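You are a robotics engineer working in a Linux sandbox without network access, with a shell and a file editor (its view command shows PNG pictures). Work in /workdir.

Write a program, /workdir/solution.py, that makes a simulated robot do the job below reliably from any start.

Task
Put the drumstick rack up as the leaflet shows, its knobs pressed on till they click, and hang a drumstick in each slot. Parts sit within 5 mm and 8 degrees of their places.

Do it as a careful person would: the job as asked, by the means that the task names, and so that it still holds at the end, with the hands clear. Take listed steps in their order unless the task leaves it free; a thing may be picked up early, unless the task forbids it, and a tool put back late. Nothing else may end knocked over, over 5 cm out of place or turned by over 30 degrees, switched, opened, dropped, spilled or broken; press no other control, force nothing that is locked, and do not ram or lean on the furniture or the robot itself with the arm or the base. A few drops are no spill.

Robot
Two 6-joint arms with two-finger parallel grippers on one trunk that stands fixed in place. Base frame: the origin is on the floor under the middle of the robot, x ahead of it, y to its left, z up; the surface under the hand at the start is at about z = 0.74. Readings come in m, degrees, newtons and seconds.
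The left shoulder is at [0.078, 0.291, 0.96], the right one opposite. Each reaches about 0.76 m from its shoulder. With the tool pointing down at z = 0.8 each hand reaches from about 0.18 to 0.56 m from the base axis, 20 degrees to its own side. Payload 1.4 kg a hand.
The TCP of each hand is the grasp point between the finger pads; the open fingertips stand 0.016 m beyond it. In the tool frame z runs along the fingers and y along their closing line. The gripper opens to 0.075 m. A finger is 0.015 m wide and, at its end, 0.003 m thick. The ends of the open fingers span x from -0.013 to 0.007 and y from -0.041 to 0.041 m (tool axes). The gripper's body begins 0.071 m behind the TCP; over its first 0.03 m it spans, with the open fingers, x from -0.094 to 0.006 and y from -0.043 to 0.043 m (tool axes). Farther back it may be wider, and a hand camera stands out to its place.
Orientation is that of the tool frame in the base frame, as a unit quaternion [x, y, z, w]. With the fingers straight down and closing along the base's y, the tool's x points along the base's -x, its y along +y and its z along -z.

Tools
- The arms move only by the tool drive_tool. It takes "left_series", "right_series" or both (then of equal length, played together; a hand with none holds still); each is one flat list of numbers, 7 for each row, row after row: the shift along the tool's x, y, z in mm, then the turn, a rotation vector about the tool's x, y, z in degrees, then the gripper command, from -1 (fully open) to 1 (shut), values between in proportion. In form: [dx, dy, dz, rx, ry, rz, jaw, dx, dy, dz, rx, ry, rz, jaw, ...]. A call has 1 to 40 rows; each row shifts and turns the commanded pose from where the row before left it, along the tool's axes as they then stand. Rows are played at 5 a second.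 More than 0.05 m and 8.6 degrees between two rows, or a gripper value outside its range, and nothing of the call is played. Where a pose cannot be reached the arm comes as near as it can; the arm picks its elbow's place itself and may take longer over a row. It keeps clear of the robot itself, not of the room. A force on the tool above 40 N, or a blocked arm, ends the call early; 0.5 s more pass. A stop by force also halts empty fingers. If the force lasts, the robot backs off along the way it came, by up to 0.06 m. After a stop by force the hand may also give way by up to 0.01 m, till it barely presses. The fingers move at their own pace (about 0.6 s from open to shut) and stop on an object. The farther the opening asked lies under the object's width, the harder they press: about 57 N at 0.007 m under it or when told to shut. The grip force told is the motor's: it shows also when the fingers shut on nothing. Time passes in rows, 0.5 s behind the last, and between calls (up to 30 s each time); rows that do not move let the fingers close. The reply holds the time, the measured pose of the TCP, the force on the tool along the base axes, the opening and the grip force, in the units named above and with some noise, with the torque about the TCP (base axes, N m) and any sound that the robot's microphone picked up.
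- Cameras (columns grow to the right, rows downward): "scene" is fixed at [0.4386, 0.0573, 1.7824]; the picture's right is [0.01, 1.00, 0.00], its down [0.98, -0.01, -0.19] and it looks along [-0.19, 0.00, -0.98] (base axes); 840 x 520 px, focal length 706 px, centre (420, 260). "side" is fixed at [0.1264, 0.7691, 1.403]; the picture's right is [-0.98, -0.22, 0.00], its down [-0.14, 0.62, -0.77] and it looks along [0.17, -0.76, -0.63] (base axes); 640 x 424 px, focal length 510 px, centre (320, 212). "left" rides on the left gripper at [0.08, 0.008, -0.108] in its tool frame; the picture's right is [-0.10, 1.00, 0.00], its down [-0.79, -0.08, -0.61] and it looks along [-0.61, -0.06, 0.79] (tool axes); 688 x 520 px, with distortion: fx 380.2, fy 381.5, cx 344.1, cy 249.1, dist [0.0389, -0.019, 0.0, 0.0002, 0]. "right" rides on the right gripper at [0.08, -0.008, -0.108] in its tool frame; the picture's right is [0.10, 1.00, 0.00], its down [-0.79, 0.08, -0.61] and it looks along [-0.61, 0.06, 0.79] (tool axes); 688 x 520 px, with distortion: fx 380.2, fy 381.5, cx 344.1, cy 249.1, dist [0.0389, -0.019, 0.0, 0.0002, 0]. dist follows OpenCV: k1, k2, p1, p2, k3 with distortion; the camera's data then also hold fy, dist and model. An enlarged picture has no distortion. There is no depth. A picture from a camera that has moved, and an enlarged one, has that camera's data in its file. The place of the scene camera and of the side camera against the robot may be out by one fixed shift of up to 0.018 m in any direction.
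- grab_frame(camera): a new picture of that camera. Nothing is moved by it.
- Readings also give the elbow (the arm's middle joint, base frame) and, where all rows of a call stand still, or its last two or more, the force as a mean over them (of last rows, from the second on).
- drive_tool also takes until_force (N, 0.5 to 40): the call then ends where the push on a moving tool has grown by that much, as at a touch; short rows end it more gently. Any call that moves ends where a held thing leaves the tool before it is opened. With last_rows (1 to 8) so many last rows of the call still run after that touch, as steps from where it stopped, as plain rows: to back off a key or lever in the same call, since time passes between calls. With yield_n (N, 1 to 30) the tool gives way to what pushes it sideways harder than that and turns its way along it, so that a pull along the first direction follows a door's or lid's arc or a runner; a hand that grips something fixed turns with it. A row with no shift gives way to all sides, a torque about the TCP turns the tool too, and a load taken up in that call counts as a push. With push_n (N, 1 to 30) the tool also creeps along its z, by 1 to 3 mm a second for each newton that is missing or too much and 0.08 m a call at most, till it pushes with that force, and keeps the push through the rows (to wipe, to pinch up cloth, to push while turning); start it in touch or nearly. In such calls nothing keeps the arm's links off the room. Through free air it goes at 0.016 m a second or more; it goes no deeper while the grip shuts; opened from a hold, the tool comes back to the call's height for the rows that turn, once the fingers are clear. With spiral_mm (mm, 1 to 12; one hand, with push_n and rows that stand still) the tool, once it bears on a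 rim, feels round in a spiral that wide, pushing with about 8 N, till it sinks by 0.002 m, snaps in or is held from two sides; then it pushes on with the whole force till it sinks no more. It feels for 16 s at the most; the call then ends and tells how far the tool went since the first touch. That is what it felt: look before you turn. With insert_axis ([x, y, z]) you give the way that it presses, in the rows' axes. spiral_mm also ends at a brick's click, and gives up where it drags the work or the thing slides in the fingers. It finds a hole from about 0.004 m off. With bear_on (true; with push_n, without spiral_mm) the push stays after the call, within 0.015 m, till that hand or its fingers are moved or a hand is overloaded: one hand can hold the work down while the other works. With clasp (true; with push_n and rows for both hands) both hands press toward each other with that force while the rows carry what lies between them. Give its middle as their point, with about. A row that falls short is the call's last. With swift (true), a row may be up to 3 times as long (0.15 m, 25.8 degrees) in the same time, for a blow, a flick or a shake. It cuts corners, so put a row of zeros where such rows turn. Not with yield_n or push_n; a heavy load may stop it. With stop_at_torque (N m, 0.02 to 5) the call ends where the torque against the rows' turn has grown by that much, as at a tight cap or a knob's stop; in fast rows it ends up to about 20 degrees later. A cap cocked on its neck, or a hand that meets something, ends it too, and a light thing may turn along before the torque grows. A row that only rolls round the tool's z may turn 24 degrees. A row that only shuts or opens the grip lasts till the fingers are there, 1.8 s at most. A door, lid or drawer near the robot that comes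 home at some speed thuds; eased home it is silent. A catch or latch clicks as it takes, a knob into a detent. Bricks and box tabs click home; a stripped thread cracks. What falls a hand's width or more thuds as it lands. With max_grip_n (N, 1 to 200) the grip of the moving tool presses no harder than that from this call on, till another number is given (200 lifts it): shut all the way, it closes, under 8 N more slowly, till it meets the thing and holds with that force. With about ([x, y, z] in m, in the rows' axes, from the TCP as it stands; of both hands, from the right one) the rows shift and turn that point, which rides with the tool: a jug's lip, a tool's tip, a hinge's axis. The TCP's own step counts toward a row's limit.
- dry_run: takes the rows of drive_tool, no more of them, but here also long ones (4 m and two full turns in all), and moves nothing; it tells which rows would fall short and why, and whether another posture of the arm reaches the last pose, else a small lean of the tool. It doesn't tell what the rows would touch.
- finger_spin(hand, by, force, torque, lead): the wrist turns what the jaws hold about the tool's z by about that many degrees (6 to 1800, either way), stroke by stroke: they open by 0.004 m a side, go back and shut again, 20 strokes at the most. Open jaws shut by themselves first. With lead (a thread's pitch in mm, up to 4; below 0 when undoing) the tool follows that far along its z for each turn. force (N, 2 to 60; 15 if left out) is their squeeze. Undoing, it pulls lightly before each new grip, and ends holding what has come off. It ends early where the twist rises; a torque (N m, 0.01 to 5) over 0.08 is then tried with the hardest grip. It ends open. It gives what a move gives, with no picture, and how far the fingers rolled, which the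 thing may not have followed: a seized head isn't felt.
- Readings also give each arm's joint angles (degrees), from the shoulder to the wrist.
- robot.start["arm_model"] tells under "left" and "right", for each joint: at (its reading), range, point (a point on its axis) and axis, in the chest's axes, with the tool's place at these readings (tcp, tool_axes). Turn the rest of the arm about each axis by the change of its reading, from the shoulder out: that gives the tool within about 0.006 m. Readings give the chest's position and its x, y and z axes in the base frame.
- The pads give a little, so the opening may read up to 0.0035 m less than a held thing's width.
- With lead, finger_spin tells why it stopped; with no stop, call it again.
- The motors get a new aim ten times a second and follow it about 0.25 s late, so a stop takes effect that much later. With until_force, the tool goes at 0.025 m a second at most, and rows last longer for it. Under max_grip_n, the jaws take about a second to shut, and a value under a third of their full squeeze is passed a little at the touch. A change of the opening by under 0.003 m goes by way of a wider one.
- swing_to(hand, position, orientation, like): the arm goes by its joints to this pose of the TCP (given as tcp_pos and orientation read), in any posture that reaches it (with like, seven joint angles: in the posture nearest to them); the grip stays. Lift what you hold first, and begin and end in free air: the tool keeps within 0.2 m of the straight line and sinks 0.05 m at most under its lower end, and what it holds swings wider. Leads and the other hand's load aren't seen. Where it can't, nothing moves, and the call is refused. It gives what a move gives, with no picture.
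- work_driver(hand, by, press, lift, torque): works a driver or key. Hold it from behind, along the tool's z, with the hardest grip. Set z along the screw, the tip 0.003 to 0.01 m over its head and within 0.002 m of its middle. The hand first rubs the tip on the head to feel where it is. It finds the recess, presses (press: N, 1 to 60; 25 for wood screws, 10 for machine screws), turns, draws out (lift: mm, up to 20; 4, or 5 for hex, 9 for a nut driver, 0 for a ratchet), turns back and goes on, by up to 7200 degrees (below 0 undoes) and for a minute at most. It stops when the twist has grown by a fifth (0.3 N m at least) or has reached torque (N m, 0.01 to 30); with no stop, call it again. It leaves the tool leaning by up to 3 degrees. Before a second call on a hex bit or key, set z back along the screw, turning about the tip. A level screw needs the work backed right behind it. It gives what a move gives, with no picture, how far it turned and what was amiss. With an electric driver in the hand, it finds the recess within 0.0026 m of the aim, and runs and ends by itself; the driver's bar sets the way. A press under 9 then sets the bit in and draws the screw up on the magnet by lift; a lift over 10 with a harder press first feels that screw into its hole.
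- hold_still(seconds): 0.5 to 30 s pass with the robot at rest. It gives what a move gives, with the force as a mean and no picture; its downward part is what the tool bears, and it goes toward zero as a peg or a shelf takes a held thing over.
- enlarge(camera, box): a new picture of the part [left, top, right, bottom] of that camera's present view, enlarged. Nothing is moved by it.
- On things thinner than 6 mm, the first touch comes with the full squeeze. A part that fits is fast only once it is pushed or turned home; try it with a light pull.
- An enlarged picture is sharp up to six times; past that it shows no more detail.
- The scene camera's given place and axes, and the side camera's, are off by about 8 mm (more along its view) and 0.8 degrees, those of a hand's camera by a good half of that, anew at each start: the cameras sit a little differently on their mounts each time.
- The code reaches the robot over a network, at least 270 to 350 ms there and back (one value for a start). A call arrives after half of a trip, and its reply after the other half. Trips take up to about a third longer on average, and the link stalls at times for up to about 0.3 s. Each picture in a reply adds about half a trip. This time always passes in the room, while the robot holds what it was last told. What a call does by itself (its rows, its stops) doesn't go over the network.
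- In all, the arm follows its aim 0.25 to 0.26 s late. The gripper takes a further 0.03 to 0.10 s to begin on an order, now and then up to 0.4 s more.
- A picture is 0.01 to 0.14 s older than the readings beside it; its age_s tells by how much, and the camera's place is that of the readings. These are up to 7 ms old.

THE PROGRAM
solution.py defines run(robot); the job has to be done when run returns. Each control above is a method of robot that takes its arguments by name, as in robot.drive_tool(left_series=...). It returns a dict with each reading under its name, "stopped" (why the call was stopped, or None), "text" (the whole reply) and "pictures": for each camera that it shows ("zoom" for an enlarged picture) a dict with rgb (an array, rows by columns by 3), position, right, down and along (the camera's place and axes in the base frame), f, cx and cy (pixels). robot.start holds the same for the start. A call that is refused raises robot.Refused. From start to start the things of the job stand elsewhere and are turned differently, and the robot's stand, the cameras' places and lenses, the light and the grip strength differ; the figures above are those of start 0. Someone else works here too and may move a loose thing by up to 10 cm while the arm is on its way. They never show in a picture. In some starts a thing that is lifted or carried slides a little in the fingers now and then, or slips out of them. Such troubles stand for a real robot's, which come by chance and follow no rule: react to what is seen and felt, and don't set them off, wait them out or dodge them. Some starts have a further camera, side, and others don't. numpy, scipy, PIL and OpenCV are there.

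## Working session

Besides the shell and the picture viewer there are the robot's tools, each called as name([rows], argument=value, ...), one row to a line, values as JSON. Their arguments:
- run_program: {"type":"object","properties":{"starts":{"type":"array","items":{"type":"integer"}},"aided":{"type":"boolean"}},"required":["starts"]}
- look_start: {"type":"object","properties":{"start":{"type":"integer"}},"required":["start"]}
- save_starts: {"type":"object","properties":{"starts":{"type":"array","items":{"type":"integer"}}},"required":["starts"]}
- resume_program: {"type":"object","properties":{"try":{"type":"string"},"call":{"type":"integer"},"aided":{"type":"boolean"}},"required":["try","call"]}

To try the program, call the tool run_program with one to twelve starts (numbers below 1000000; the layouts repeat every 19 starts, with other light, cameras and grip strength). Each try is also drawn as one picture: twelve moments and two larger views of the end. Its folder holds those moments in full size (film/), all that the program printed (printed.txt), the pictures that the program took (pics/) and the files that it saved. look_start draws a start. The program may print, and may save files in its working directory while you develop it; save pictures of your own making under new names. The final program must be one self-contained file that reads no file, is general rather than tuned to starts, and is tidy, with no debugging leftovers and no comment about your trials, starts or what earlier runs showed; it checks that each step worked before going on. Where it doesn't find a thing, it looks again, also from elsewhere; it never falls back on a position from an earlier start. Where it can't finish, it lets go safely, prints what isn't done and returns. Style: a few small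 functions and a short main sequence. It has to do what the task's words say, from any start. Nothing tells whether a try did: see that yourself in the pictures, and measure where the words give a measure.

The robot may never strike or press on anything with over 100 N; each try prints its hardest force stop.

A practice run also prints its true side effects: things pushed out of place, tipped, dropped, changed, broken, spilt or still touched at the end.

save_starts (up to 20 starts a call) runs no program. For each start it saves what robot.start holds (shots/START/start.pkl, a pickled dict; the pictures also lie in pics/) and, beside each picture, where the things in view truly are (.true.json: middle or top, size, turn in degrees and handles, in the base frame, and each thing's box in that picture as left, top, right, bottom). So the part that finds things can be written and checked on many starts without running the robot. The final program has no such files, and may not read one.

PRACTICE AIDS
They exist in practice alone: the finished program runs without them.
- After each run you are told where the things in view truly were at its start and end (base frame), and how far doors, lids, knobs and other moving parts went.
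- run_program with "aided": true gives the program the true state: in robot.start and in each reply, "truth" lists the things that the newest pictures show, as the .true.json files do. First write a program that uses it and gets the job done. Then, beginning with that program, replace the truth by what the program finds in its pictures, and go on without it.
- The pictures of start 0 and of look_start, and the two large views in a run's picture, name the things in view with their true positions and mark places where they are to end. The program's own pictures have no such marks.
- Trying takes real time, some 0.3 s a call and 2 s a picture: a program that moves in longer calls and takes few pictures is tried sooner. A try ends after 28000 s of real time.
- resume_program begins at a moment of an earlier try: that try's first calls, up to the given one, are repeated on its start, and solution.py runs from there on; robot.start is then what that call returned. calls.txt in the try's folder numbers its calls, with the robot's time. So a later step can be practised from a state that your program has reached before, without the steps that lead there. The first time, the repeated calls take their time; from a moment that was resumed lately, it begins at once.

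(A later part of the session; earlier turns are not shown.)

```bash
cd /workdir; ls; wc -l src/*.py dev/*.py; cat build.sh; cat src/10_geom.py src/20_shapes.py
```

```text
__pycache__
build.sh
dev
pics
runs
shots
solution.py
src
start0
tmp
   137 src/10_geom.py
   147 src/20_shapes.py
   324 src/30_vision.py
    90 src/40_arm.py
   265 src/50_cell.py
   246 src/60_find.py
    46 src/65_watch.py
   229 src/70_handle.py
   167 src/80_build.py
    37 dev/bench.py
    14 dev/calls.py
    17 dev/cell.py
    22 dev/ds.py
    12 dev/ideal.py
    33 dev/kin.py
    51 dev/load.py
    20 dev/looks.py
    92 dev/mock.py
    10 dev/off.py
    98 dev/rec.py
    37 dev/replay.py
    49 dev/shapefit.py
     9 dev/sub.py
    25 dev/why.py
  2177 total
#!/bin/bash
# usage: build.sh [extra files]  (dev build with recorder)
cd /workdir; cat src/*.py "$@" dev/rec.py > solution.py; python -m py_compile solution.py && wc -l solution.py
"""Put up the drumstick rack: posts, slotted bar, knobs, then a drumstick in each slot.

The arms' readings are only roughly true, so every step is guided by the cameras: outline
models of the parts are fitted to the edges in the pictures, and each fit also refines a model
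of the arms' errors. Lengths are in mm and angles in degrees; a twist is [shift, turn].
"""
import collections
import contextlib
import copy
import functools
import itertools

import cv2
import numpy as np
from scipy.spatial import cKDTree
from scipy.spatial.transform import Rotation

X, Y, Z = np.eye(3)
inv, norm = np.linalg.inv, np.linalg.norm


# ---------------------------------------------------------------- geometry

def unit(v):
    return v / (norm(v, axis=-1, keepdims=True) + 1e-12)


def shift(v):
    pose = np.eye(4)
    pose[:3, 3] = v
    return pose


def turn(v):
    pose = np.eye(4)
    pose[:3, :3] = cv2.Rodrigues(np.radians(np.array(v, float)))[0]
    return pose


def frame(origin, z, y):
    """The pose at origin with this z axis, its y axis as near to y as can be."""
    pose, x = shift(origin), unit(np.cross(y, z))
    pose[:3, :3] = np.c_[x, np.cross(unit(z), x), unit(z)]
    return pose


def apply(pose, points):
    return np.asarray(points) @ pose[:3, :3].T + pose[:3, 3]


def nudged(pose, twist):
    """The pose shifted, and turned about its own origin, along the base axes."""
    out = turn(twist[3:]) @ pose
    out[:3, 3] = pose[:3, 3] + twist[:3]
    return out


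def twist_between(start, end):
    spin = Rotation.from_matrix(end[:3, :3] @ start[:3, :3].T).as_rotvec(degrees=True)
    return np.r_[end[:3, 3] - start[:3, 3], spin]


def between(start, end, count):
    """Poses at equal steps from the start toward the end."""
    twist = twist_between(start, end)
    return [nudged(start, twist * k / count) for k in range(count)]


def angle(a, b):
    return np.degrees(np.arccos(np.clip(unit(a) @ unit(b), -1, 1)))


def heading(v):
    return np.degrees(np.arctan2(v[1], v[0]))


def twist_slopes(axes, origin):
    """Shifts along the axes and turns about them at origin, as twists about the base's origin."""
    return np.block([[axes, np.radians(np.cross(origin, axes.T).T)], [0 * axes, axes]])


def tool_pose(position, yaw=0, pitch=0, roll=0):
    """Fingers straight down, then raised by pitch toward the heading yaw."""
    return shift(position) @ turn(Z * yaw) @ turn(Y * (180 - pitch)) @ turn(Z * roll)


# ---------------------------------------------------------------- kinematics

SIDE = {"left": -1, "right": 1}
JOINT_LOW = np.array([-148, -88, 22, -88, 15, -118])
JOINT_HIGH = np.array([173, 118, 175, 88, 165, 118])
LINK_MASSES = (0, 1.3, 1.0, 0.5, 0.4, 0.7)
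LINK_CENTRES = ((0, 0, 0), (0, 0, 130), (120, 0, 55), (60, 0, 30), (0, 0, 0), (75, 0, 0))


def link_poses(hand, q):
    """Turret, upper arm, forearm, wrist, hand, flange and tool."""
    s = SIDE[hand]
    steps = [shift([60, -300 * s, 960]) @ turn(Z * s * q[0]), shift(X * 20) @ turn(Y * q[1]),
             shift(Z * 264) @ turn(Y * (q[2] - 90)), shift([245, 0, 60]) @ turn(Y * q[3]),
             shift(X * 74) @ turn(Z * s * (90 - q[4])), turn(X * s * q[5]),
             shift([166.3, 0, -44]) @ turn(Y * 90)]
    return list(itertools.accumulate(steps, np.matmul))


def joints_for(hand, tool):
    """Joint angles for a tool pose; beyond the arm's reach they leave the joints' range."""
    s = SIDE[hand]
    wrist = apply(tool, [-44, 0, -166.3]) - [60, -300 * s, 960]
    local = turn(-Z * heading(wrist)) @ tool
    dip, swing = np.arctan2(-local[2, 2], local[0, 2]), np.arcsin(np.clip(local[1, 2], -1, 1))
    rest = turn(-Z * np.degrees(swing)) @ turn(-Y * np.degrees(dip)) @ local
    out, up = norm(wrist[:2]) - 20 - 74 * np.cos(dip), wrist[2] + 74 * np.sin(dip)
    upper, fore, crank = 264, np.hypot(245, 60), np.arctan2(60, 245)
    bend = np.arccos(np.clip((out ** 2 + up ** 2 - upper ** 2 - fore ** 2) / (2 * upper * fore), -1, 1))
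    lean = np.arctan2(out, up) - np.arctan2(fore * np.sin(bend), upper + fore * np.cos(bend))
    q = [lean, bend + crank, dip - lean - bend - crank + np.pi / 2, np.pi / 2 - s * swing,
         s * np.arctan2(rest[2, 1], rest[1, 1])]
    return np.r_[s * heading(wrist), np.degrees(q)]


def joint_room(q):
    return min((q - JOINT_LOW).min(), (JOINT_HIGH - q).min())


def joint_axes(hand, links):
    s = SIDE[hand]
    return np.array([link[:3, :3] @ axis for link, axis in zip(links, (s * Z, Y, Y, Y, -s * Z, s * X))])


def gravity_torques(hand, q):
    links = link_poses(hand, q)[:6]
    centres = np.array([apply(link, centre) for link, centre in zip(links, LINK_CENTRES)])
    levers = centres - np.array(links)[:, None, :3, 3]
    return -9.81e-3 * np.triu(np.cross(joint_axes(hand, links)[:, None], levers)[..., 2]) @ LINK_MASSES


# ---------------------------------------------------------------- shapes

class Solid:
    """A closed surface over a stack of counter-clockwise rings; slack is its outline's doubt."""

    def __init__(self, rings, colour, slack=0.3, hides=True):
        self.a = np.array(rings, float)
        self.b = np.roll(self.a, -1, axis=1)
        self.colour, self.slack, self.hides = colour, slack, hides
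        self.quads = np.stack([self.a[:-1], self.b[:-1], self.b[1:], self.a[1:]], axis=2)
        self.normals = np.cross(self.b[1:] - self.a[:-1], self.a[1:] - self.b[:-1])

    def cloud(self):
        """Points on the surface, for judging clearances; sparse on the robot's bulky parts."""
        gap = 3.5 if self.colour else 16
        rings = np.vstack([np.linspace(a, b, int(np.abs(b - a).max() / gap) + 2) for a, b in itertools.pairwise(self.a)])
        lines = [*zip(rings.reshape(-1, 3), np.roll(rings, 1, axis=1).reshape(-1, 3))]
        if self.hides:
            lines += [(corner, cap.mean(0)) for cap in self.a[[0, -1]] for corner in cap]
        points = np.vstack([np.linspace(a, b, int(norm(b - a) / gap) + 2) for a, b in lines])
        return points[np.unique((points / gap).round(), axis=0, return_index=True)[1]]

    def facing(self, eye):
        """Which faces an eye sees: the lower cap, each band of quads, the upper cap."""
        sides = ((eye - self.a[:-1]) * self.normals).sum(-1) > 0
        return np.vstack([eye[2] < self.a[0, :, 2], sides, eye[2] > self.a[-1, :, 2]]).astype(int)

    def outline(self, eye):
        """The silhouette's segments, running counter-clockwise as the eye sees them."""
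        front = self.facing(eye)
        sense = np.r_[np.diff(front, axis=0).ravel(), (np.roll(front, 1, axis=1) - front)[1:-1].ravel()]
        segments = np.stack([np.vstack([*self.a, *self.a[:-1]]), np.vstack([*self.b, *self.a[1:]])], axis=1)
        return np.concatenate([segments[sense > 0], segments[sense < 0, ::-1]])


def refined(rows, step=14):
    """The rows of a profile with more put between, at most step apart in the first column."""
    rows = np.array(rows, float)
    parts = [np.linspace(a, b, int((b[0] - a[0]) // step) + 1, endpoint=False) for a, b in zip(rows, rows[1:])]
    return np.vstack(parts + [rows[-1:]])


def lathe(profile, colour, centre=(0, 0), sides=28, **options):
    """A turned solid from rows (z, radius) or (z, radius along x, radius along y)."""
    t = np.linspace(0, 2 * np.pi, sides, endpoint=False)
    return Solid([np.c_[centre[0] + row[1] * np.cos(t), centre[1] + row[-1] * np.sin(t), row[0] + 0 * t]
                  for row in refined(profile)], colour, **options)


def prism(corners, low, high, colour, **options):
    return Solid([[(x, y, z) for x, y in corners] for z in (low, high)], colour, **options)


def block(rows, colour=None, **options):
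    """A solid from rectangular sections (z, x from, x to, y from, y to)."""
    return Solid([[(a, c, z), (b, c, z), (b, d, z), (a, d, z)] for z, a, b, c, d in refined(rows)],
                 colour, **options)


def rounded_rectangle(half_x, half_y, radius):
    corners = enumerate([(1, 1), (-1, 1), (-1, -1), (1, -1)])
    return [(sx * (half_x - radius) + radius * np.cos(t), sy * (half_y - radius) + radius * np.sin(t))
            for k, (sx, sy) in corners for t in np.linspace(k, k + 1, 5) * np.pi / 2]


BOARD_TOP = 754
POST_Y = (150, -150)
SLOT_Y = (-106, -53, 0, 53, 106)
SOCKET_FLOOR, SOCKET_TOP = 4, 34
POST_SHOULDER, POST_LENGTH = 140, 160
BAR_THICK, KNOB_HEIGHT = 9, 20


def bar_corners():
    notch = [(-23.8, 13), (-16.7, 8.95), (9, 8.95), (9, -8.95), (-16.7, -8.95), (-23.8, -13)]
    slots = [(x, y + slot) for slot in SLOT_Y[::-1] for x, y in notch]
    return [(-23.8, -167.7), (23.8, -167.7), (23.8, 167.7), (-23.8, 167.7)] + slots


# The board's origin is on its top, a drumstick's in its knuckle, other parts' on their underside.
SHAPES = {
    "board": [prism(rounded_rectangle(149.6, 439.4, 1), -14, -1.8, "yellow", slack=1.0, hides=False)],
    "tray": [prism(rounded_rectangle(140.2, 115.2, 14.5), 12.7, 12.8, "steel", slack=1.5, hides=False)],
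    "pan": [prism(rounded_rectangle(60, 172.2, 12), 14.9, 15, "steel", slack=1.0, hides=False)]
    + [lathe([(3.6, 11.7), (SOCKET_TOP, 11.7)], "steel", (0, y)) for y in POST_Y]
    + [lathe([(32.5, 6.2), (32.6, 6.2)], "bore", (0, y), slack=0.6, hides=False) for y in POST_Y],
    "post": [lathe([(0, 5), (1, 6), (POST_SHOULDER, 6), (POST_SHOULDER, 4), (157.5, 4), (POST_LENGTH, 2.5)],
                   "chrome")],
    "bar": [prism(bar_corners(), 0, BAR_THICK, "red")],
    "knob": [lathe([(0, 11), (16, 11), (KNOB_HEIGHT, 7)], "black")],
    "drumstick": [lathe([(-116.7, 3.3, 4), (-115.5, 7.9, 9.5), (-112.5, 12, 14.5), (-107.5, 15, 18),
                         (-94.5, 18.4, 22.2), (-80.5, 19, 22.8), (-59, 15.8, 19), (-36, 8.8, 10.5),
                         (-24.5, 5.7, 6.8), (-18.5, 5.3, 6.3), (-8, 5.5, 6.5), (-6.5, 7.5, 7.5), (-4, 12, 12),
                         (4, 11.8, 11.8), (7.5, 9.3, 9.3), (9, 7, 7), (9.5, 5, 5)], "skin", slack=0.5)],
    "post holder": [block([(z - 3, 0, 16, -11, 11), (z + 3, 0, 16, -11, 11)], "yellow") for z in (15, 125)],
    "bar holder": [block([(-8, -31, 31, y - 4, y + 4), (6, -31, 31, y - 4, y + 4)], "yellow") for y in (-80, 80)],
    "pedestal": [block([(795, -80, 162, y, y + 144), (857, -80, 162, y, y + 144)]) for y in range(-432, 432, 144)],
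    "upper arm": [block([(-35, -36, 36, -45, 45), (300, -36, 36, -45, 45)])],
    "forearm": [block([(25, a, a + 70, -42, 42), (95, a, a + 70, -42, 42)]) for a in range(0, 280, 70)],
    "wrist": [block([(-32, -32, 40, -38, 38), (30, -32, 106, -38, 38), (92, 0, 106, -32, 32)])],
    "palm": [block([(-87, -94, 7, -43, 43), (-63, -94, 7, -43, 43)]),
             lathe([(-200, 31), (-87, 31)], None, (-44, 0), sides=10),
             block([(-124, -15, 75, -15, 15), (-114, -15, 75, -15, 15)]),
             block([(-133, 73, 103, -21, 21), (-103, 73, 103, -21, 21)])],
}
FINGER = [(-64, -93, 7.5, 2.5, 23.6), (-54.2, -93, 7.5, 2.5, 24), (-44, -66.5, 7.3, 2.5, 20.15),
          (-31, -48.5, 7.1, 2.4, 14.9), (-11.6, -30.5, 6.9, 0.9, 7.05), (15, -7, 6.5, 0, 2.6), (16, -4, 4.7, 0, 1.6)]


class Body:
    """Something placed relative to a parent: a part, a piece of the robot or a camera."""

    def __init__(self, kind, state=np.eye(4), parent=None):
        self.kind, self.state, self.parent, self.solids = kind, state, parent, SHAPES.get(kind, [])

    @property
    def pose(self):
        return self.parent.pose @ self.state if self.parent else self.state

    def step(self, start, twist):
        self.state = nudged(start, twist)

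    def slopes(self):
        return twist_slopes(self.parent.pose[:3, :3] if self.parent else np.eye(3), self.point())

    def point(self, x=0, y=0, z=0):
        return apply(self.pose, [x, y, z])

    @property
    def axis(self):
        return self.pose[:3, 2]

    def middle(self):
        return self.cloud().mean(0)

    def cloud(self):
        return apply(self.pose, np.vstack([solid.cloud for solid in self.solids]))


@functools.cache
def gripper_solids(opening):
    half = opening / 2
    return [block([(z, a, b, half + c, half + d) for z, a, b, c, d in FINGER], "black"),
            block([(z, a, b, -half - d, -half - c) for z, a, b, c, d in FINGER], "black"), *SHAPES["palm"]]
```

```bash
cd /workdir; cat src/30_vision.py
```

```text
# ---------------------------------------------------------------- pictures

def ramp(value, low, high):
    return np.clip((value - low) / (high - low), 0, 1)


def likeness(rgb, colour):
    """From 0 to 1, how much these pixels look like the named material."""
    r, g, b = np.moveaxis(rgb, -1, 0)
    total = r + g + b + 15
    red, yellow = (r - g) / total, (g - b) / total
    if colour == "yellow":
        return ramp(yellow, 0.12, 0.19) * ramp(red, 0.25, 0.18)
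    if colour == "red":
        return ramp(red - yellow, 0.10, 0.20)
    if colour == "skin":
        return ramp(red + yellow, 0.06, 0.10) * ramp(yellow, 0.19, 0.15) * ramp(red - yellow, 0.25, 0.18) * ramp(total, 110, 170)
    if colour == "black":
        return ramp(total, 360, 270) * ramp(np.abs(r - b), 45, 25)
    return np.maximum(ramp(yellow, 0.24, 0.14) * ramp(red, 0.14, 0.08), 0.3 * (colour == "chrome"))


def sample(image, pixels):
    """Interpolated values at an array of pixel places."""
    places = np.float32(pixels).reshape(len(pixels), -1, 2)
    values = cv2.remap(image, places, None, cv2.INTER_LINEAR, borderMode=cv2.BORDER_REPLICATE)
    return values.reshape(pixels.shape[:-1] + image.shape[2:])


def told_pose(picture):
    return frame(np.array(picture["position"]) * 1000, np.array(picture["along"]), np.array(picture["down"]))


class View:
    """An undistorted picture with its camera and the depths that are expected in it."""

    def __init__(self, picture, camera):
        self.camera, self.f = camera, picture["f"]
        self.centre = np.array([picture["cx"], picture["cy"]]) - 0.5
        rgb = np.ascontiguousarray(picture["rgb"])
        self.size = np.array(rgb.shape[1::-1])
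        if "dist" in picture:
            lens, ideal = (np.array([[self.f, 0, self.centre[0]], [0, fy, self.centre[1]], [0, 0, 1]])
                           for fy in (picture["fy"], self.f))
            maps = cv2.initUndistortRectifyMap(lens, np.array(picture["dist"], float), None, ideal,
                                               rgb.shape[1::-1], cv2.CV_32FC1)
            rgb = cv2.remap(rgb, *maps, cv2.INTER_CUBIC, borderMode=cv2.BORDER_REPLICATE)
        self.rgb = cv2.GaussianBlur(np.float32(rgb), (0, 0), 0.7)
        self.depths = self.backdrop = np.full(rgb.shape[:2], 1e5, np.float32)

    def project(self, points):
        local = apply(inv(self.camera.pose), points)
        return self.centre + self.f * local[..., :2] / np.maximum(local[..., 2:], 1), local[..., 2]

    def holds(self, pixels, border=5):
        return ((pixels > border) & (pixels < self.size - 1 - border)).all(-1)

    def shade(self, bodies):
        """Draws a rough depth picture of the bodies, from far to near."""
        faces = []
        for body in bodies:
            eye = apply(inv(body.pose), self.camera.point())
            for solid in (s for s in body.solids if s.hides):
                front = solid.facing(eye) > 0
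                for group in (solid.quads[front[1:-1]], solid.a[[0, -1]][front[[0, -1], 0]]):
                    pixels, depth = self.project(apply(body.pose, group))
                    ahead = (depth > 25).all(1) & ((pixels.max(1) > 0) & (pixels.min(1) < self.size)).all(1)
                    faces += zip(depth[ahead].mean(1), np.int32(pixels[ahead].round()))
        image = np.full_like(self.backdrop, 1e5)
        for depth, corners in sorted(faces, key=lambda face: -face[0]):
            cv2.fillPoly(image, [corners], float(depth))
        self.depths = np.minimum(image, self.backdrop)

    def frozen(self, screens):
        """A copy that keeps the camera, and what stands in its way, as they are now."""
        view = copy.copy(self)
        view.shade(screens)
        view.backdrop, view.camera = cv2.erode(view.depths, np.ones((7, 7))), Body("camera", self.camera.pose)
        return view

    def contour(self, body, solid, step=5):
        """A solid's visible silhouette: points in space and in the picture, outward normals, depths."""
        ends = apply(body.pose, solid.outline(apply(inv(body.pose), self.camera.point())))
        far = np.maximum(norm(ends - self.camera.point(), axis=2).mean(1), 50)
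        across = norm(np.cross(ends[:, 1] - ends[:, 0], unit(ends.mean(1) - self.camera.point())), axis=1)
        run = np.r_[0, np.cumsum(across * self.f / far + 1e-6)]
        step = max(step, run[-1] / 600)
        place = np.interp(np.arange(step / 2, run[-1], step), run, np.arange(len(run)))
        start, end = ends[place.astype(int)].transpose(1, 0, 2)
        points = start + (end - start) * (place % 1)[:, None]
        pixels, depth = self.project(points)
        normals = unit(self.project(points + 0.1 * unit(end - start))[0] - pixels)[:, ::-1] * [-1, 1]
        column, row = np.int32(np.clip(pixels + 3 * normals + 0.5, 0, self.size - 1)).T
        keep = self.holds(pixels) & (depth > 25) & (self.depths[row, column] > depth - 8)
        return points[keep], pixels[keep], normals[keep], depth[keep]

    def edges(self, pixels, normals, colour, reach):
        """At each pixel along the normals: just where an edge of that material lies, and how clear it is."""
        steps = np.arange(-reach - 3, reach + 4)
        line = pixels[:, None] + steps[:, None] * normals[:, None]
        sideways = 1.5 * normals[:, None, ::-1] * [1, -1]
        profile = sum(sample(self.rgb, line + k * sideways) for k in (-1, 0, 1)) / 3
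        change = (profile[:, 2:] - profile[:, :-2])[:, 1:-1]
        grey = change.mean(-1)
        strength = np.sqrt(grey ** 2 + 2 * ((change - grey[..., None]) ** 2).sum(-1))
        like = likeness(profile, colour)
        clear = strength / (strength + 30) * like[:, :-4] * (1 - 0.6 * like[:, 4:]) * (strength > 4)
        if colour in ("black", "bore"):
            clear *= grey > 0
        before, here, after = strength[:, :-2], strength[:, 1:-1], strength[:, 2:]
        fine = 0.5 * (after - before) / np.maximum(2 * here - before - after, 1e-3)
        return steps[3:-3] + np.clip(fine, -0.5, 0.5), clear[:, 1:-1] * (here >= before) * (here > after)


def colouring(views, body):
    """How much the pictures look like the body's material, just inside and just outside its outline."""
    solid, samples = body.solids[0], [(1, 0)]
    for view in views:
        _, pixels, normals, _ = view.contour(body, solid)
        if len(pixels):
            samples += list(likeness(sample(view.rgb, pixels[:, None] + [[-2.5], [3.5]] * normals[:, None]), solid.colour))
    return np.mean(samples, axis=0)


def shade(views, bodies):
    for view in views:
        view.shade(bodies)


class Outline:
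    """A solid's visible outline, and the edges across it as far out as the state's doubt reaches."""

    def __init__(self, view, body, solid, slopes, doubt):
        points, pixels, normals, depth = view.contour(body, solid)
        self.body, self.count = body, len(points)
        if self.count:
            local = np.c_[normals * view.f, -((pixels - view.centre) * normals).sum(1)] / depth[:, None]
            gradients = local @ view.camera.pose[:3, :3].T
            self.rows = np.c_[gradients, np.radians(np.cross(points, gradients))] @ slopes
            self.sigma = np.hypot(0.5, solid.slack * view.f / depth)
            self.spread = np.sqrt(abs((self.rows @ doubt * self.rows).sum(1).mean()))
            self.reach = int(min(4 * self.spread, 150) + 2 * self.sigma.mean() + 3)
            self.places, self.clear = view.edges(pixels, normals, solid.colour, self.reach)

    def support(self, shifts, blur):
        """How well the edges bear out each of many shifts of the outline's points."""
        width = np.hypot(self.sigma.mean() + 0.3, blur * self.spread)
        kernel = np.exp(-0.5 * (np.arange(-int(3 * width), int(3 * width) + 1)[None] / width) ** 2)
        soft = np.minimum(cv2.filter2D(self.clear, -1, kernel), cv2.dilate(self.clear, np.uint8(kernel > 0.13)))
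        soft[:, [0, -1]] = 0
        columns = np.clip(np.int32(shifts + self.reach + 0.5), 0, 2 * self.reach)
        return soft.ravel()[columns + soft.shape[1] * np.arange(self.count)].sum(1) / (self.count + 24)

    def pull(self, width):
        """The information on the state, the pull on it, and how well each point lies on an edge."""
        variance = self.sigma ** 2 + 0.8 + width ** 2
        best = np.arange(self.count), np.argmax(self.clear * np.exp(-0.5 * self.places ** 2 / variance[:, None]), axis=1)
        offsets, clear = self.places[best], self.clear[best]
        hits = ramp(clear, 0.04, 0.17) * ramp(np.abs(offsets) / (self.sigma + 0.4), 2, 1)
        trust = clear * ramp(hits.mean() + width / 4, 0.1, 0.5) / (1 + offsets ** 2 / variance) ** 2
        weights = trust / self.sigma ** 2 / (0.8 + trust.sum() / 12)
        return self.rows.T @ (self.rows * weights[:, None]), self.rows.T @ (weights * offsets), hits


def square_root(covariance):
    values, vectors = np.linalg.eigh(covariance)
    return vectors * np.sqrt(np.maximum(values, 0))


def likeliest_change(outlines, doubt):
    """The change of state within the doubt that best lays the outlines on edges, bred from random ones."""
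    root, random = square_root(doubt), np.random.default_rng(0)
    effects, axes = np.linalg.eigh(root.T @ sum(o.rows.T @ o.rows / o.count for o in outlines) @ root)
    basis = root @ axes[:, effects > 0.1][:, -12:]
    rows, best = [np.float32(outline.rows @ basis).T for outline in outlines], np.zeros((1, basis.shape[1]))
    noise = random.normal(0, 1.2, (1800, basis.shape[1]))
    for scale in 0.65 ** np.arange(8):
        trials = np.float32(np.vstack([best, random.choice(best, len(noise)) + noise]))
        support = sum(outline.support(trials @ slopes, 0.15 * scale) for outline, slopes in zip(outlines, rows))
        best = trials[np.argsort((trials ** 2).sum(1) - 800 * support)[:20]]
        noise = random.normal(0, 1.2, (600, basis.shape[1]))
        noise *= np.where(random.random(noise.shape) < 0.15, 1, 0.65 * scale * random.random((600, 1)))
    return basis @ best[0]


class Belief:
    """A joint Gaussian estimate of the states of some bodies, refined by pictures."""

    def __init__(self):
        self.part, self.covariance, self.hits = {}, np.zeros((0, 0)), {}

    def track(self, body, doubt):
        """Begins anew with a body whose state has this spread."""
        if body not in self.part:
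            self.part[body] = slice(len(self.covariance), len(self.covariance) + len(doubt))
            self.covariance = np.pad(self.covariance, (0, len(doubt)))
        self.fade(body, 0, doubt)

    def fade(self, body, keep, doubt):
        """Keeps a share of what is known of a body's state; the rest reverts to the doubt."""
        part = self.part[body]
        self.covariance[:, part] *= keep
        self.covariance.T[:, part] *= keep
        self.covariance[part, part] += np.diag((1 - keep ** 2) * np.square(doubt))

    def slopes(self, body):
        rows = self.slopes(body.parent) if body.parent else np.zeros((6, len(self.covariance)))
        if body in self.part:
            rows[:, self.part[body]] = body.slopes()
        return rows

    def outlines(self, views, bodies, doubt):
        slopes = {body: self.slopes(body) for body in bodies + [view.camera for view in views]}
        outlines = (Outline(view, body, solid, slopes[body] - slopes[view.camera], doubt)
                    for view in views for body in bodies for solid in body.solids if solid.colour)
        return [outline for outline in outlines if outline.count]

    def move(self, states, change):
        for body, part in self.part.items():
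            body.step(states[body], change[part])
        return change

    def descend(self, views, bodies, states, moved):
        """A search, then an iterated Kalman update, from a guess; gives the change and its covariance."""
        prior, gain = self.covariance, np.eye(len(moved))
        self.move(states, moved)
        self.hits = {**self.hits, **dict.fromkeys(bodies, ())}
        for doubt in (prior, prior / 2, prior / 16):
            outlines = self.outlines(views, bodies, doubt)
            if not any(outline.spread > 1.2 for outline in outlines):
                break
            moved = self.move(states, moved + likeliest_change(outlines, doubt))
        for width in (1.5, 0.5, 0):
            if not (outlines := outlines and self.outlines(views, bodies, 0 * prior)):
                break
            information, pull, hits = zip(*(outline.pull(width) for outline in outlines))
            gain = inv(np.eye(len(prior)) + sum(information) @ prior)
            moved = self.move(states, prior @ gain @ (sum(pull) + sum(information) @ moved))
            for body in bodies:
                self.hits[body] = [hit for outline, found in zip(outlines, hits) if outline.body is body for hit in found]
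        return moved, (prior @ gain + gain.T @ prior) / 2

    def fit(self, views, bodies, least=0, guesses=1):
        """Lays the bodies' outlines on the edges, unless they then match less than the least share."""
        states, none, trials = {body: body.state for body in self.part}, np.zeros(len(self.covariance)), []
        for k in range(guesses):
            guess = square_root(self.covariance) @ np.random.default_rng(k).normal(none) if k else none
            trials.append((*self.descend(views, bodies, states, guess), self.hits, self.match(*bodies)))
            if self.match(*bodies) > 0.8:
                break
        moved, covariance, self.hits, match = max(trials, key=lambda trial: trial[-1])
        self.move(states, moved if match >= least else none)
        if match >= least:
            self.covariance = covariance

    def match(self, *bodies, benefit=0):
        """The share of the bodies' outline on edges in their last fit; benefit if little of it showed."""
        hits = [hit for body in bodies for hit in self.hits.get(body, ())]
        return float((sum(hits) + 6 * benefit) / (len(hits) + 6))

    def between(self, body, other, point):
        """The covariance of a point of a body, relative to another body."""
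        slopes = inv(twist_slopes(np.eye(3), point))[:3] @ (self.slopes(body) - self.slopes(other))
        return slopes @ self.covariance @ slopes.T


def align(views, bodies, doubt, mover=None, benefit=0):
    """Fits by moving only the mover, or else the first body; tells how well the bodies match."""
    belief = Belief()
    belief.track(mover or bodies[0], doubt)
    belief.fit(views, bodies)
    return belief.match(*bodies, benefit=benefit)


def edge_field(image):
    """Edge directions as doubled angles, weighted by a saturating edge strength."""
    dx, dy = (cv2.Sobel(image, cv2.CV_32F, k, 1 - k).reshape(*image.shape[:2], -1) for k in (1, 0))
    power = (dx * dx + dy * dy).mean(-1, keepdims=True)
    return np.dstack([(dx * dx - dy * dy).mean(-1), (2 * dx * dy).mean(-1)]) / (power + 30 ** 2)


def stencil(body, scale):
    """What edge_field and the colour map show around a body seen from above, as a kernel."""
    half = int(norm(body.cloud()[:, :2], axis=1).max() / scale) + 6
    mask = np.zeros((8 * half + 4,) * 2, np.uint8)
    for faces in (body.solids[0].quads.reshape(-1, 4, 3), body.solids[0].a[:1]):
        for face in np.int32(4 * (apply(body.pose, faces)[..., :2] / scale + half) + 2):
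            cv2.fillPoly(mask, [face], 255)
    mask = cv2.GaussianBlur(cv2.resize(np.float32(mask), None, fx=0.25, fy=0.25, interpolation=cv2.INTER_AREA),
                            (0, 0), 0.6)
    edges = edge_field(mask / 15)
    inside = mask / 255
    around = cv2.dilate(inside, np.ones((7, 7))) - inside
    return np.dstack([edges / norm(edges, axis=2).sum(), 0.5 * inside / inside.sum() - 0.25 * around / around.sum()])


def plan_view(view, grid, colour):
    """Edges and the material's likeness on a level grid of points, and where these are in view."""
    pixels, depth = view.project(grid)
    seen = view.holds(pixels) & (depth > 30) & (sample(cv2.erode(view.depths, np.ones((5, 5))), pixels) > depth + 10)
    blur = 0.4 * norm(grid[0, 1] - grid[0, 0]) * view.f / max(np.median(depth), 200)
    flat = sample(cv2.GaussianBlur(view.rgb, (0, 0), blur), pixels)
    return np.dstack([edge_field(flat), likeness(flat, colour) - 0.4, seen]) * seen[..., None]


def spot(views, kind, rest, yaws, area, taken):
    """Likely poses and their scores, best first, of a thing that rests as given, in the area and off taken points."""
    scale, middle = np.clip(np.ptp(Body(kind).cloud()) / 80, 2.5, 6), Z * Body(kind, rest).middle()
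    xs, ys = (np.arange(low, high, scale) for low, high in zip(*area))
    grid = np.dstack([*np.meshgrid(xs, ys), np.zeros((len(ys), len(xs)))]) + middle
    free = taken.query(grid[..., :2], distance_upper_bound=7)[0] > 7
    total = sum(plan_view(view, grid, SHAPES[kind][0].colour) for view in views)
    field = np.float32(total[..., :3] / (total[..., 3:] + 0.2) * free[..., None])
    best, best_yaw = np.full(free.shape, -1, np.float32), np.zeros(free.shape)
    for yaw in yaws:
        kernel = stencil(Body(kind, turn(Z * yaw) @ rest), scale)
        score = sum(cv2.filter2D(field[..., k], -1, kernel[..., k], borderType=cv2.BORDER_CONSTANT) for k in range(3))
        best_yaw[score > best] = yaw
        best = np.maximum(best, score)
    peaks = map(tuple, np.argwhere((best == cv2.dilate(best, np.ones((int(18 / scale) * 2 + 1,) * 2))) & (best > 0.25)))
    return [(shift(grid[peak] - middle) @ turn(Z * best_yaw[peak]) @ rest, best[peak])
            for peak in sorted(peaks, key=lambda peak: -best[peak])]
```

```bash
cd /workdir; cat src/40_arm.py src/50_cell.py
```

```text
# ---------------------------------------------------------------- arms

class Setback(Exception):
    """A step did not go as planned."""


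# An arm's errors: joint offsets, joint give per N m, base twist, tool twist, joint backlash.
# The joint offsets are taken to leave the fingertips where they are read in a middling pose.
ARM_DOUBT = np.r_[0.6, 0.6, 0.6, 3, 3, 3, 0, 0.08, 0.12, 0.4, 0.6, 0, 2.5, 2.5, 3, 0.4, 0.5, 0.3,
                  0.6, 0.6, 0.6, 0.3, 0.3, 0.3, 0.06, 0.06, 0.06, 0.15, 0.15, 0.15]
ARM_USUAL = np.r_[np.zeros(6), 0, 0.05, 0.08, 0.5, 0.9, 0, 0, 0, 0, 0, -0.7, 0, np.zeros(12)]
FULL_OPENING = 75


class Arm(Body):
    """As a body an arm is its gripper; its state is the errors between readings and truth."""

    def __init__(self, hand, start):
        super().__init__("gripper", ARM_USUAL)
        self.hand, self.jaw, self.load, self.grasp, self.trail = hand, FULL_OPENING, None, None, []
        self.links = [Body(kind) for kind in ("upper arm", "forearm", "wrist")]
        middling = tool_pose([400, -300 * SIDE[hand], 850])
        bent = [link_poses(hand, q)[-1] for q in joints_for(hand, middling) + np.eye(6)]
        self.drift = np.pad((bent - middling)[:, :3, 3].T, ((0, 3), (0, 0)))
        self.read(start)
        self.told_mount = inv(self.reading) @ told_pose(start["pictures"][hand])
        self.camera, self.grip = Body(hand, self.told_mount, self), Body("grip", parent=self)

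    def read(self, reply):
        reading = shift(np.array(reply[self.hand + "_tcp_pos"]) * 1000)
        reading[:3, :3] = Rotation.from_quat(reply[self.hand + "_orientation"]).as_matrix()
        self.opening = reply[self.hand + "_opening"] * 1000
        self.force = np.array(reply.get(self.hand + "_mean force", reply[self.hand + "_wrist_force"]))
        self.solids = gripper_solids(round(self.opening))
        self.stand(reading)

    def stand(self, reading):
        self.reading, self.q = reading, joints_for(self.hand, reading)
        self.step(self.state, 0)

    def step(self, start, change):
        self.state = start + change
        shoulder = shift([60, -300 * SIDE[self.hand], 920])
        self.base = nudged(shoulder, self.state[12:18] - self.drift @ self.state[:6]) @ inv(shoulder)
        self.tip = nudged(np.eye(4), self.state[18:24])
        self.chain = self.true_links(self.q)
        for link, pose in zip(self.links, self.chain[1:]):
            link.state = pose

    @property
    def pose(self):
        return self.chain[-1]

    def joint_errors(self, q):
        return self.state[:6] + self.state[6:12] * gravity_torques(self.hand, q) + self.state[24:]

    def true_links(self, q):
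        *links, tool = (self.base @ link for link in link_poses(self.hand, q + self.joint_errors(q)))
        return links + [tool @ self.tip]

    def joints(self, tool):
        """The joint readings at which the tool truly has this pose; None if out of reach."""
        true = joints_for(self.hand, inv(self.base) @ tool @ inv(self.tip))
        if joint_room(true - self.state[:6]) < -3:
            return None
        q = true - self.joint_errors(true - self.state[:6])
        return q if joint_room(q) > 0 else None

    def looking(self, target, distance, yaw, pitch, roll=0, aside=0):
        """The tool's pose with the target in the part of the picture that the fingers leave free."""
        return tool_pose(target, yaw, pitch, roll) @ shift(distance * unit(np.r_[0.4, aside, -1]) - self.camera.state[:3, 3])

    def slopes(self):
        axes = joint_axes(self.hand, self.chain)
        joints = np.c_[np.radians(np.cross(np.array(self.chain)[:6, :3, 3], axes)), axes].T
        return np.c_[joints - self.drift, joints * gravity_torques(self.hand, self.q),
                     twist_slopes(np.eye(3), self.chain[0][:3, 3] - 40 * Z),
                     twist_slopes(self.pose[:3, :3], self.point()), joints]

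    def rows(self, readings, pace):
        """Rows of drive_tool that lead through these readings; pace 1 is the fastest."""
        rows = []
        for start, end in itertools.pairwise([self.reading, *readings]):
            twist = twist_between(start, end)
            count = int(max(norm(twist[:3]) / 45, norm(twist[3:]) / 8) / pace) + 1
            poses = between(start, end, count) + [end]
            rows += [twist_between(np.eye(4), inv(a) @ b) for a, b in itertools.pairwise(poses)]
        return rows


# ---------------------------------------------------------------- the robot and what it knows

class Cell:
    """The robot, with its estimate of its arms and of the things that it has found."""

    def __init__(self, robot):
        self.robot, self.belief, self.things, self.fixtures = robot, Belief(), [], []
        self.sounds, self.misses, self.fitted = [], [], set()
        self.left, self.right = self.arms = [Arm(hand, robot.start) for hand in SIDE]
        self.scene = Body("scene", told_pose(robot.start["pictures"]["scene"]))
        self.wide = {camera: View(robot.start["pictures"][camera.kind], camera)
                     for camera in (self.scene, self.left.camera, self.right.camera)}
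        self.level, self.pedestal = Body("level", shift(Z * BOARD_TOP)), Body("pedestal")
        self.belief.track(self.level, (25, 25, 8, 0, 0, 1.5))
        self.belief.track(self.scene, (9, 9, 15, 0.5, 0.5, 0.5))
        for arm in self.arms:
            self.belief.track(arm, ARM_DOUBT)
            for scale in (1.5, 1):
                self.wide[arm.camera].shade([arm])
                align([self.wide[arm.camera]], [arm], scale * np.array([4, 4, 4, 0.2, 0.2, 0.2]), arm.camera)

    def all(self, kind):
        return [thing for thing in self.things if thing.kind == kind]

    def loose(self, kind):
        return [thing for thing in self.all(kind) if thing.parent is self.level]

    @property
    def board(self):
        return self.all("board")[0]

    @property
    def pan(self):
        return self.all("pan")[0]

    @property
    def rack(self):
        return [self.pan] + [thing for thing in self.things if thing.parent is self.pan]

    @property
    def loads(self):
        return [arm.load for arm in self.arms if arm.load]

    def other(self, arm):
        return self.right if arm is self.left else self.left

    @property
    def limbs(self):
        return [self.pedestal, *self.arms, *self.left.links, *self.right.links]

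    def put(self, thing, parent, doubt, pose=None):
        """Notes that a thing now goes with that parent."""
        pose = thing.pose if pose is None else pose
        thing.parent, thing.state = parent, inv(parent.pose) @ pose
        self.belief.track(thing, doubt)

    def lay(self, thing):
        """Notes that a thing lies loose, about where it is thought to be."""
        self.put(thing, self.level, LYING_DOUBT[thing.kind])

    def missed(self, thing):
        """The grasps that have failed where this thing lies."""
        return [grasp for place, grasp in self.misses if norm(place - thing.middle()) < 15]

    def picture(self, camera, points=None):
        """A new view from a camera, enlarged about the points if they are given."""
        if points is None:
            picture = self.robot.grab_frame(camera=camera.kind)["pictures"][camera.kind]
        else:
            full, pixels = self.wide[camera].size, self.wide[camera].project(points)[0]
            size = full * np.clip(((np.ptp(pixels, axis=0) + 50) / full).max(), 0.2, 0.95)
            corner = np.clip((pixels.min(0) + pixels.max(0) - size) / 2, 0, full - size)
            box = np.int32([*corner, *(corner + size)]).tolist()
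            picture = self.robot.enlarge(camera=camera.kind, box=box)["pictures"]["zoom"]
        if camera.parent:
            camera.parent.stand(told_pose(picture) @ inv(camera.parent.told_mount))
        return View(picture, camera)

    def study(self, *views, least=0.3, guesses=1):
        """Refines the estimate by fresh views: the large things place the cameras, then the rest follow."""
        large = [thing for thing in self.things if thing.kind in LANDMARKS and thing not in self.loads]
        shade(views, self.limbs + self.things)
        self.belief.fit(views, large, least, guesses)
        shade(views, self.limbs + self.things)
        for thing in (thing for thing in self.things if thing not in large):
            self.belief.fit(views, [thing], 0.3 if thing in self.loads else 0.42)

    def drive(self, arm, rows, **options):
        """Plays the rows; a stop that was not asked for, or the load's loss, is a setback."""
        before = arm.q
        for first in range(0, len(rows), 40):
            series = [round(float(v), 3) for row in rows[first:first + 40]
                      for v in (*row, 1 - 2 * arm.jaw / FULL_OPENING)]
            reply = self.robot.drive_tool(**{arm.hand + "_series": series}, **options)
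            self.sounds += [sound for sound in ("snap", "click") if sound in str(reply.get("heard"))]
            if "pop" in str(reply.get("heard")):
                self.fitted.clear()
            if reply["stopped"]:
                break
        for each in self.arms:
            each.read(reply)
        keep = np.r_[np.ones(24), np.full(6, np.exp(-norm(arm.q - before) / 40))]
        self.belief.fade(arm, keep, ARM_DOUBT)
        arm.step(keep * arm.state, 0)
        if arm.load and (arm.opening < 3 or "left the tool" in str(reply["stopped"])):
            arm.opening = 0
            raise Setback(f"the {arm.load.kind} slipped out of the fingers")
        if reply["stopped"] and not {"until_force", "push_n"} & set(options):
            raise Setback(reply["stopped"])
        return reply


# ---------------------------------------------------------------- moving

STILL = [np.zeros(6)]
LEVERS = np.array([8, 8, 7, 4.5, 4, 4])
SAFE_GAP = 15
BOARD = (-150, -440, -99), (150, 440, 0)
PEDESTAL = (-80, -433, 795), (162.5, 433, 857)


def box_gap(points, low, high):
    beyond = np.maximum(low - points, points - high)
    return norm(np.maximum(beyond, 0), axis=1) + np.minimum(beyond.max(1), 0)


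def segment_gap(points, start, end):
    share = np.clip((points - start) @ (end - start) / norm(end - start) ** 2, 0, 1)
    return norm(points - start - share[:, None] * (end - start), axis=1)


def cloud_tree(bodies):
    return cKDTree(np.vstack([np.zeros(3)] + [body.cloud() for body in bodies]))


class Room:
    """Judges how clear an arm would be of the things, the leaflet, the table and the robot.

    With alone, the other arm is taken to be parked.
    """

    def __init__(self, cell, arm, ignore=(), alone=False):
        other = cell.other(arm)
        self.arm, self.to_board = arm, inv(cell.board.pose)
        self.things = cloud_tree(t for t in cell.things + cell.fixtures if t not in (cell.board, arm.load, *ignore))
        if alone:
            other = copy.copy(other)
            other.links = [Body(link.kind) for link in other.links]
            other.stand(parked(other))
        self.other = cloud_tree([other, *other.links])
        self.link_clouds = [Body(link.kind).cloud() for link in arm.links[1:]]
        self.carry(arm.opening, arm.load and apply(inv(arm.pose), arm.load.cloud()))

    def carry(self, opening, load=None):
        sight = np.outer(np.linspace(0.15, 1, 12), self.arm.told_mount[:3, 3])
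        clouds = [solid.cloud for solid in gripper_solids(round(opening))] + [sight]
        self.cloud = np.vstack(([] if load is None else [load]) + clouds)
        self.fine = len(self.cloud) - sum(map(len, clouds[2:]))
        return self

    def points(self, links):
        return np.vstack([*map(apply, (links[-1], links[2], links[3]), (self.cloud, *self.link_clouds))])

    def gap(self, q):
        """The least clearance; from its pedestal the robot keeps off by its readings too."""
        if q is None:
            return -np.inf
        links = self.arm.true_links(q)
        points, shoulder, elbow = self.points(links), links[0][:3, 3], links[2][:3, 3]
        hand, (x, _, z) = points[:len(self.cloud)], (local := apply(self.to_board, points)).T
        gaps = np.min([self.things.query(points, distance_upper_bound=40)[0],
                       box_gap(local, *BOARD), z + 14,
                       0.866 * (150 - x) + 0.5 * (z + 8), 300 - x, 670 - z, 740 - np.abs(points[:, 1])], axis=0)
        by_readings = box_gap(self.points(link_poses(self.arm.hand, q)), *PEDESTAL).min()
        return min(gaps[:self.fine].min(), gaps[self.fine:].min() - 4, box_gap(points, *PEDESTAL).min() - 2,
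                   max(by_readings - 7, (by_readings - 2) / 3),
                   self.other.query(points[::2], distance_upper_bound=70)[0].min() - 25,
                   segment_gap(hand, shoulder, elbow).min() - 60,
                   segment_gap(hand, shoulder, shoulder - 130 * Z).min() - 65, hand[:, 0].min() - 40)

    def gap_at(self, tool):
        return self.gap(self.arm.joints(tool))


def joint_steps(start, end, step):
    return np.linspace(start, end, int(norm((end - start) * LEVERS) / step) + 2)[1:]


def route(room, tool, attempts=600):
    """Joint postures that lead to a pose by clear ways, found by growing a tree from each end; or None."""
    start, goal = room.arm.q, room.arm.joints(tool)
    if goal is None:
        return None
    random, margin = np.random.default_rng(len(room.arm.trail)), min(SAFE_GAP, room.gap(start) - 2, room.gap(goal) - 2)

    def clear(a, b):
        return all(room.gap(q) > min(SAFE_GAP, margin + 0.1 * norm((q - [start, goal]) * LEVERS, axis=1).min() - 1)
                   for q in random.permutation(joint_steps(a, b, 14)))

    def shortened(path):
        onward = next(k for k in range(len(path) - 1, 0, -1) if k == 1 or clear(path[0], path[k]))
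        return path[:1] + (shortened(path[onward:]) if onward < len(path) - 1 else path[-1:])

    trees, via, trail = ([[start]], [[goal]]), (start + goal) / 2, room.arm.trail[-30:]
    for attempt in range(attempts):
        if room.gap(via) > margin:
            paths = [min(tree, key=lambda path: norm((path[-1] - via) * LEVERS)) for tree in trees]
            reached = [clear(path[-1], via) for path in paths]
            if all(reached):
                return shortened(paths[0] + [via] + paths[1][::-1])
            for tree, path in itertools.compress(zip(trees, paths), reached):
                tree.append(path + [via])
        via = start + random.random() * (goal - start) + random.normal([0, -12, -4, 0, 0, 0], min(5 + attempt / 4, 30))
        via = trail.pop() if trail and attempt > 40 else np.clip(via, JOINT_LOW + 3, JOINT_HIGH - 3)
    return None


def travel(cell, arm, tool):
    """Takes the tool to a pose on a way that is clear."""
    if not (path := route(Room(cell, arm), tool)):
        raise Setback("no clear way for the arm")
    arm.trail += path
    steps = [q for a, b in itertools.pairwise(path) for q in joint_steps(a, b, 22 if arm.load else 30)]
    cell.drive(arm, arm.rows([link_poses(arm.hand, q)[-1] for q in steps], 1) + STILL)


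def approach(cell, arm, tools):
    """Travels to the first of some poses, after the other arm has made room for all of them."""
    room, alone, other = Room(cell, arm), Room(cell, arm, alone=True), cell.other(arm)
    if any(room.gap_at(t) < min(2 * SAFE_GAP, alone.gap_at(t) - 3) for t in tools) or not route(room, tools[0], 150):
        travel(cell, other, parked(other))
    travel(cell, arm, tools[0])


def glide(cell, arm, tool, pace=0.3, wait=1, **options):
    """Moves the tool straight to a pose nearby."""
    q = arm.joints(tool)
    reading = arm.reading @ inv(arm.pose) @ tool if q is None else link_poses(arm.hand, q)[-1]
    return cell.drive(arm, arm.rows([reading], pace) + STILL * wait, **options)


def settle(cell, arm, tool, within, points=((0, 0, 0),)):
    """Feels its way to a pose till these points of the tool are where they should be."""
    lag = np.zeros(3)
    for tries in range(8):
        miss = apply(tool, points) - apply(arm.pose, points)
        if norm(miss * (1, 1, 0.5), axis=1).max() < within + max(tries - 4, 0) / 2:
            return
        if tries and norm(lag := lag + miss.mean(0)) > 13:
            break
        glide(cell, arm, tool, pace=0.1, wait=2, until_force=14)
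    raise Setback("something is in the hand's way")


def set_jaw(cell, arm, opening, **options):
    if opening != arm.jaw or options:
        arm.jaw = opening
        cell.drive(arm, STILL * 2, **options)


def parked(arm):
    """A pose aside, from which the hand's camera overlooks its end of the board."""
    return tool_pose([280, -430 * SIDE[arm.hand], 1030], 35 * SIDE[arm.hand], 18)
```

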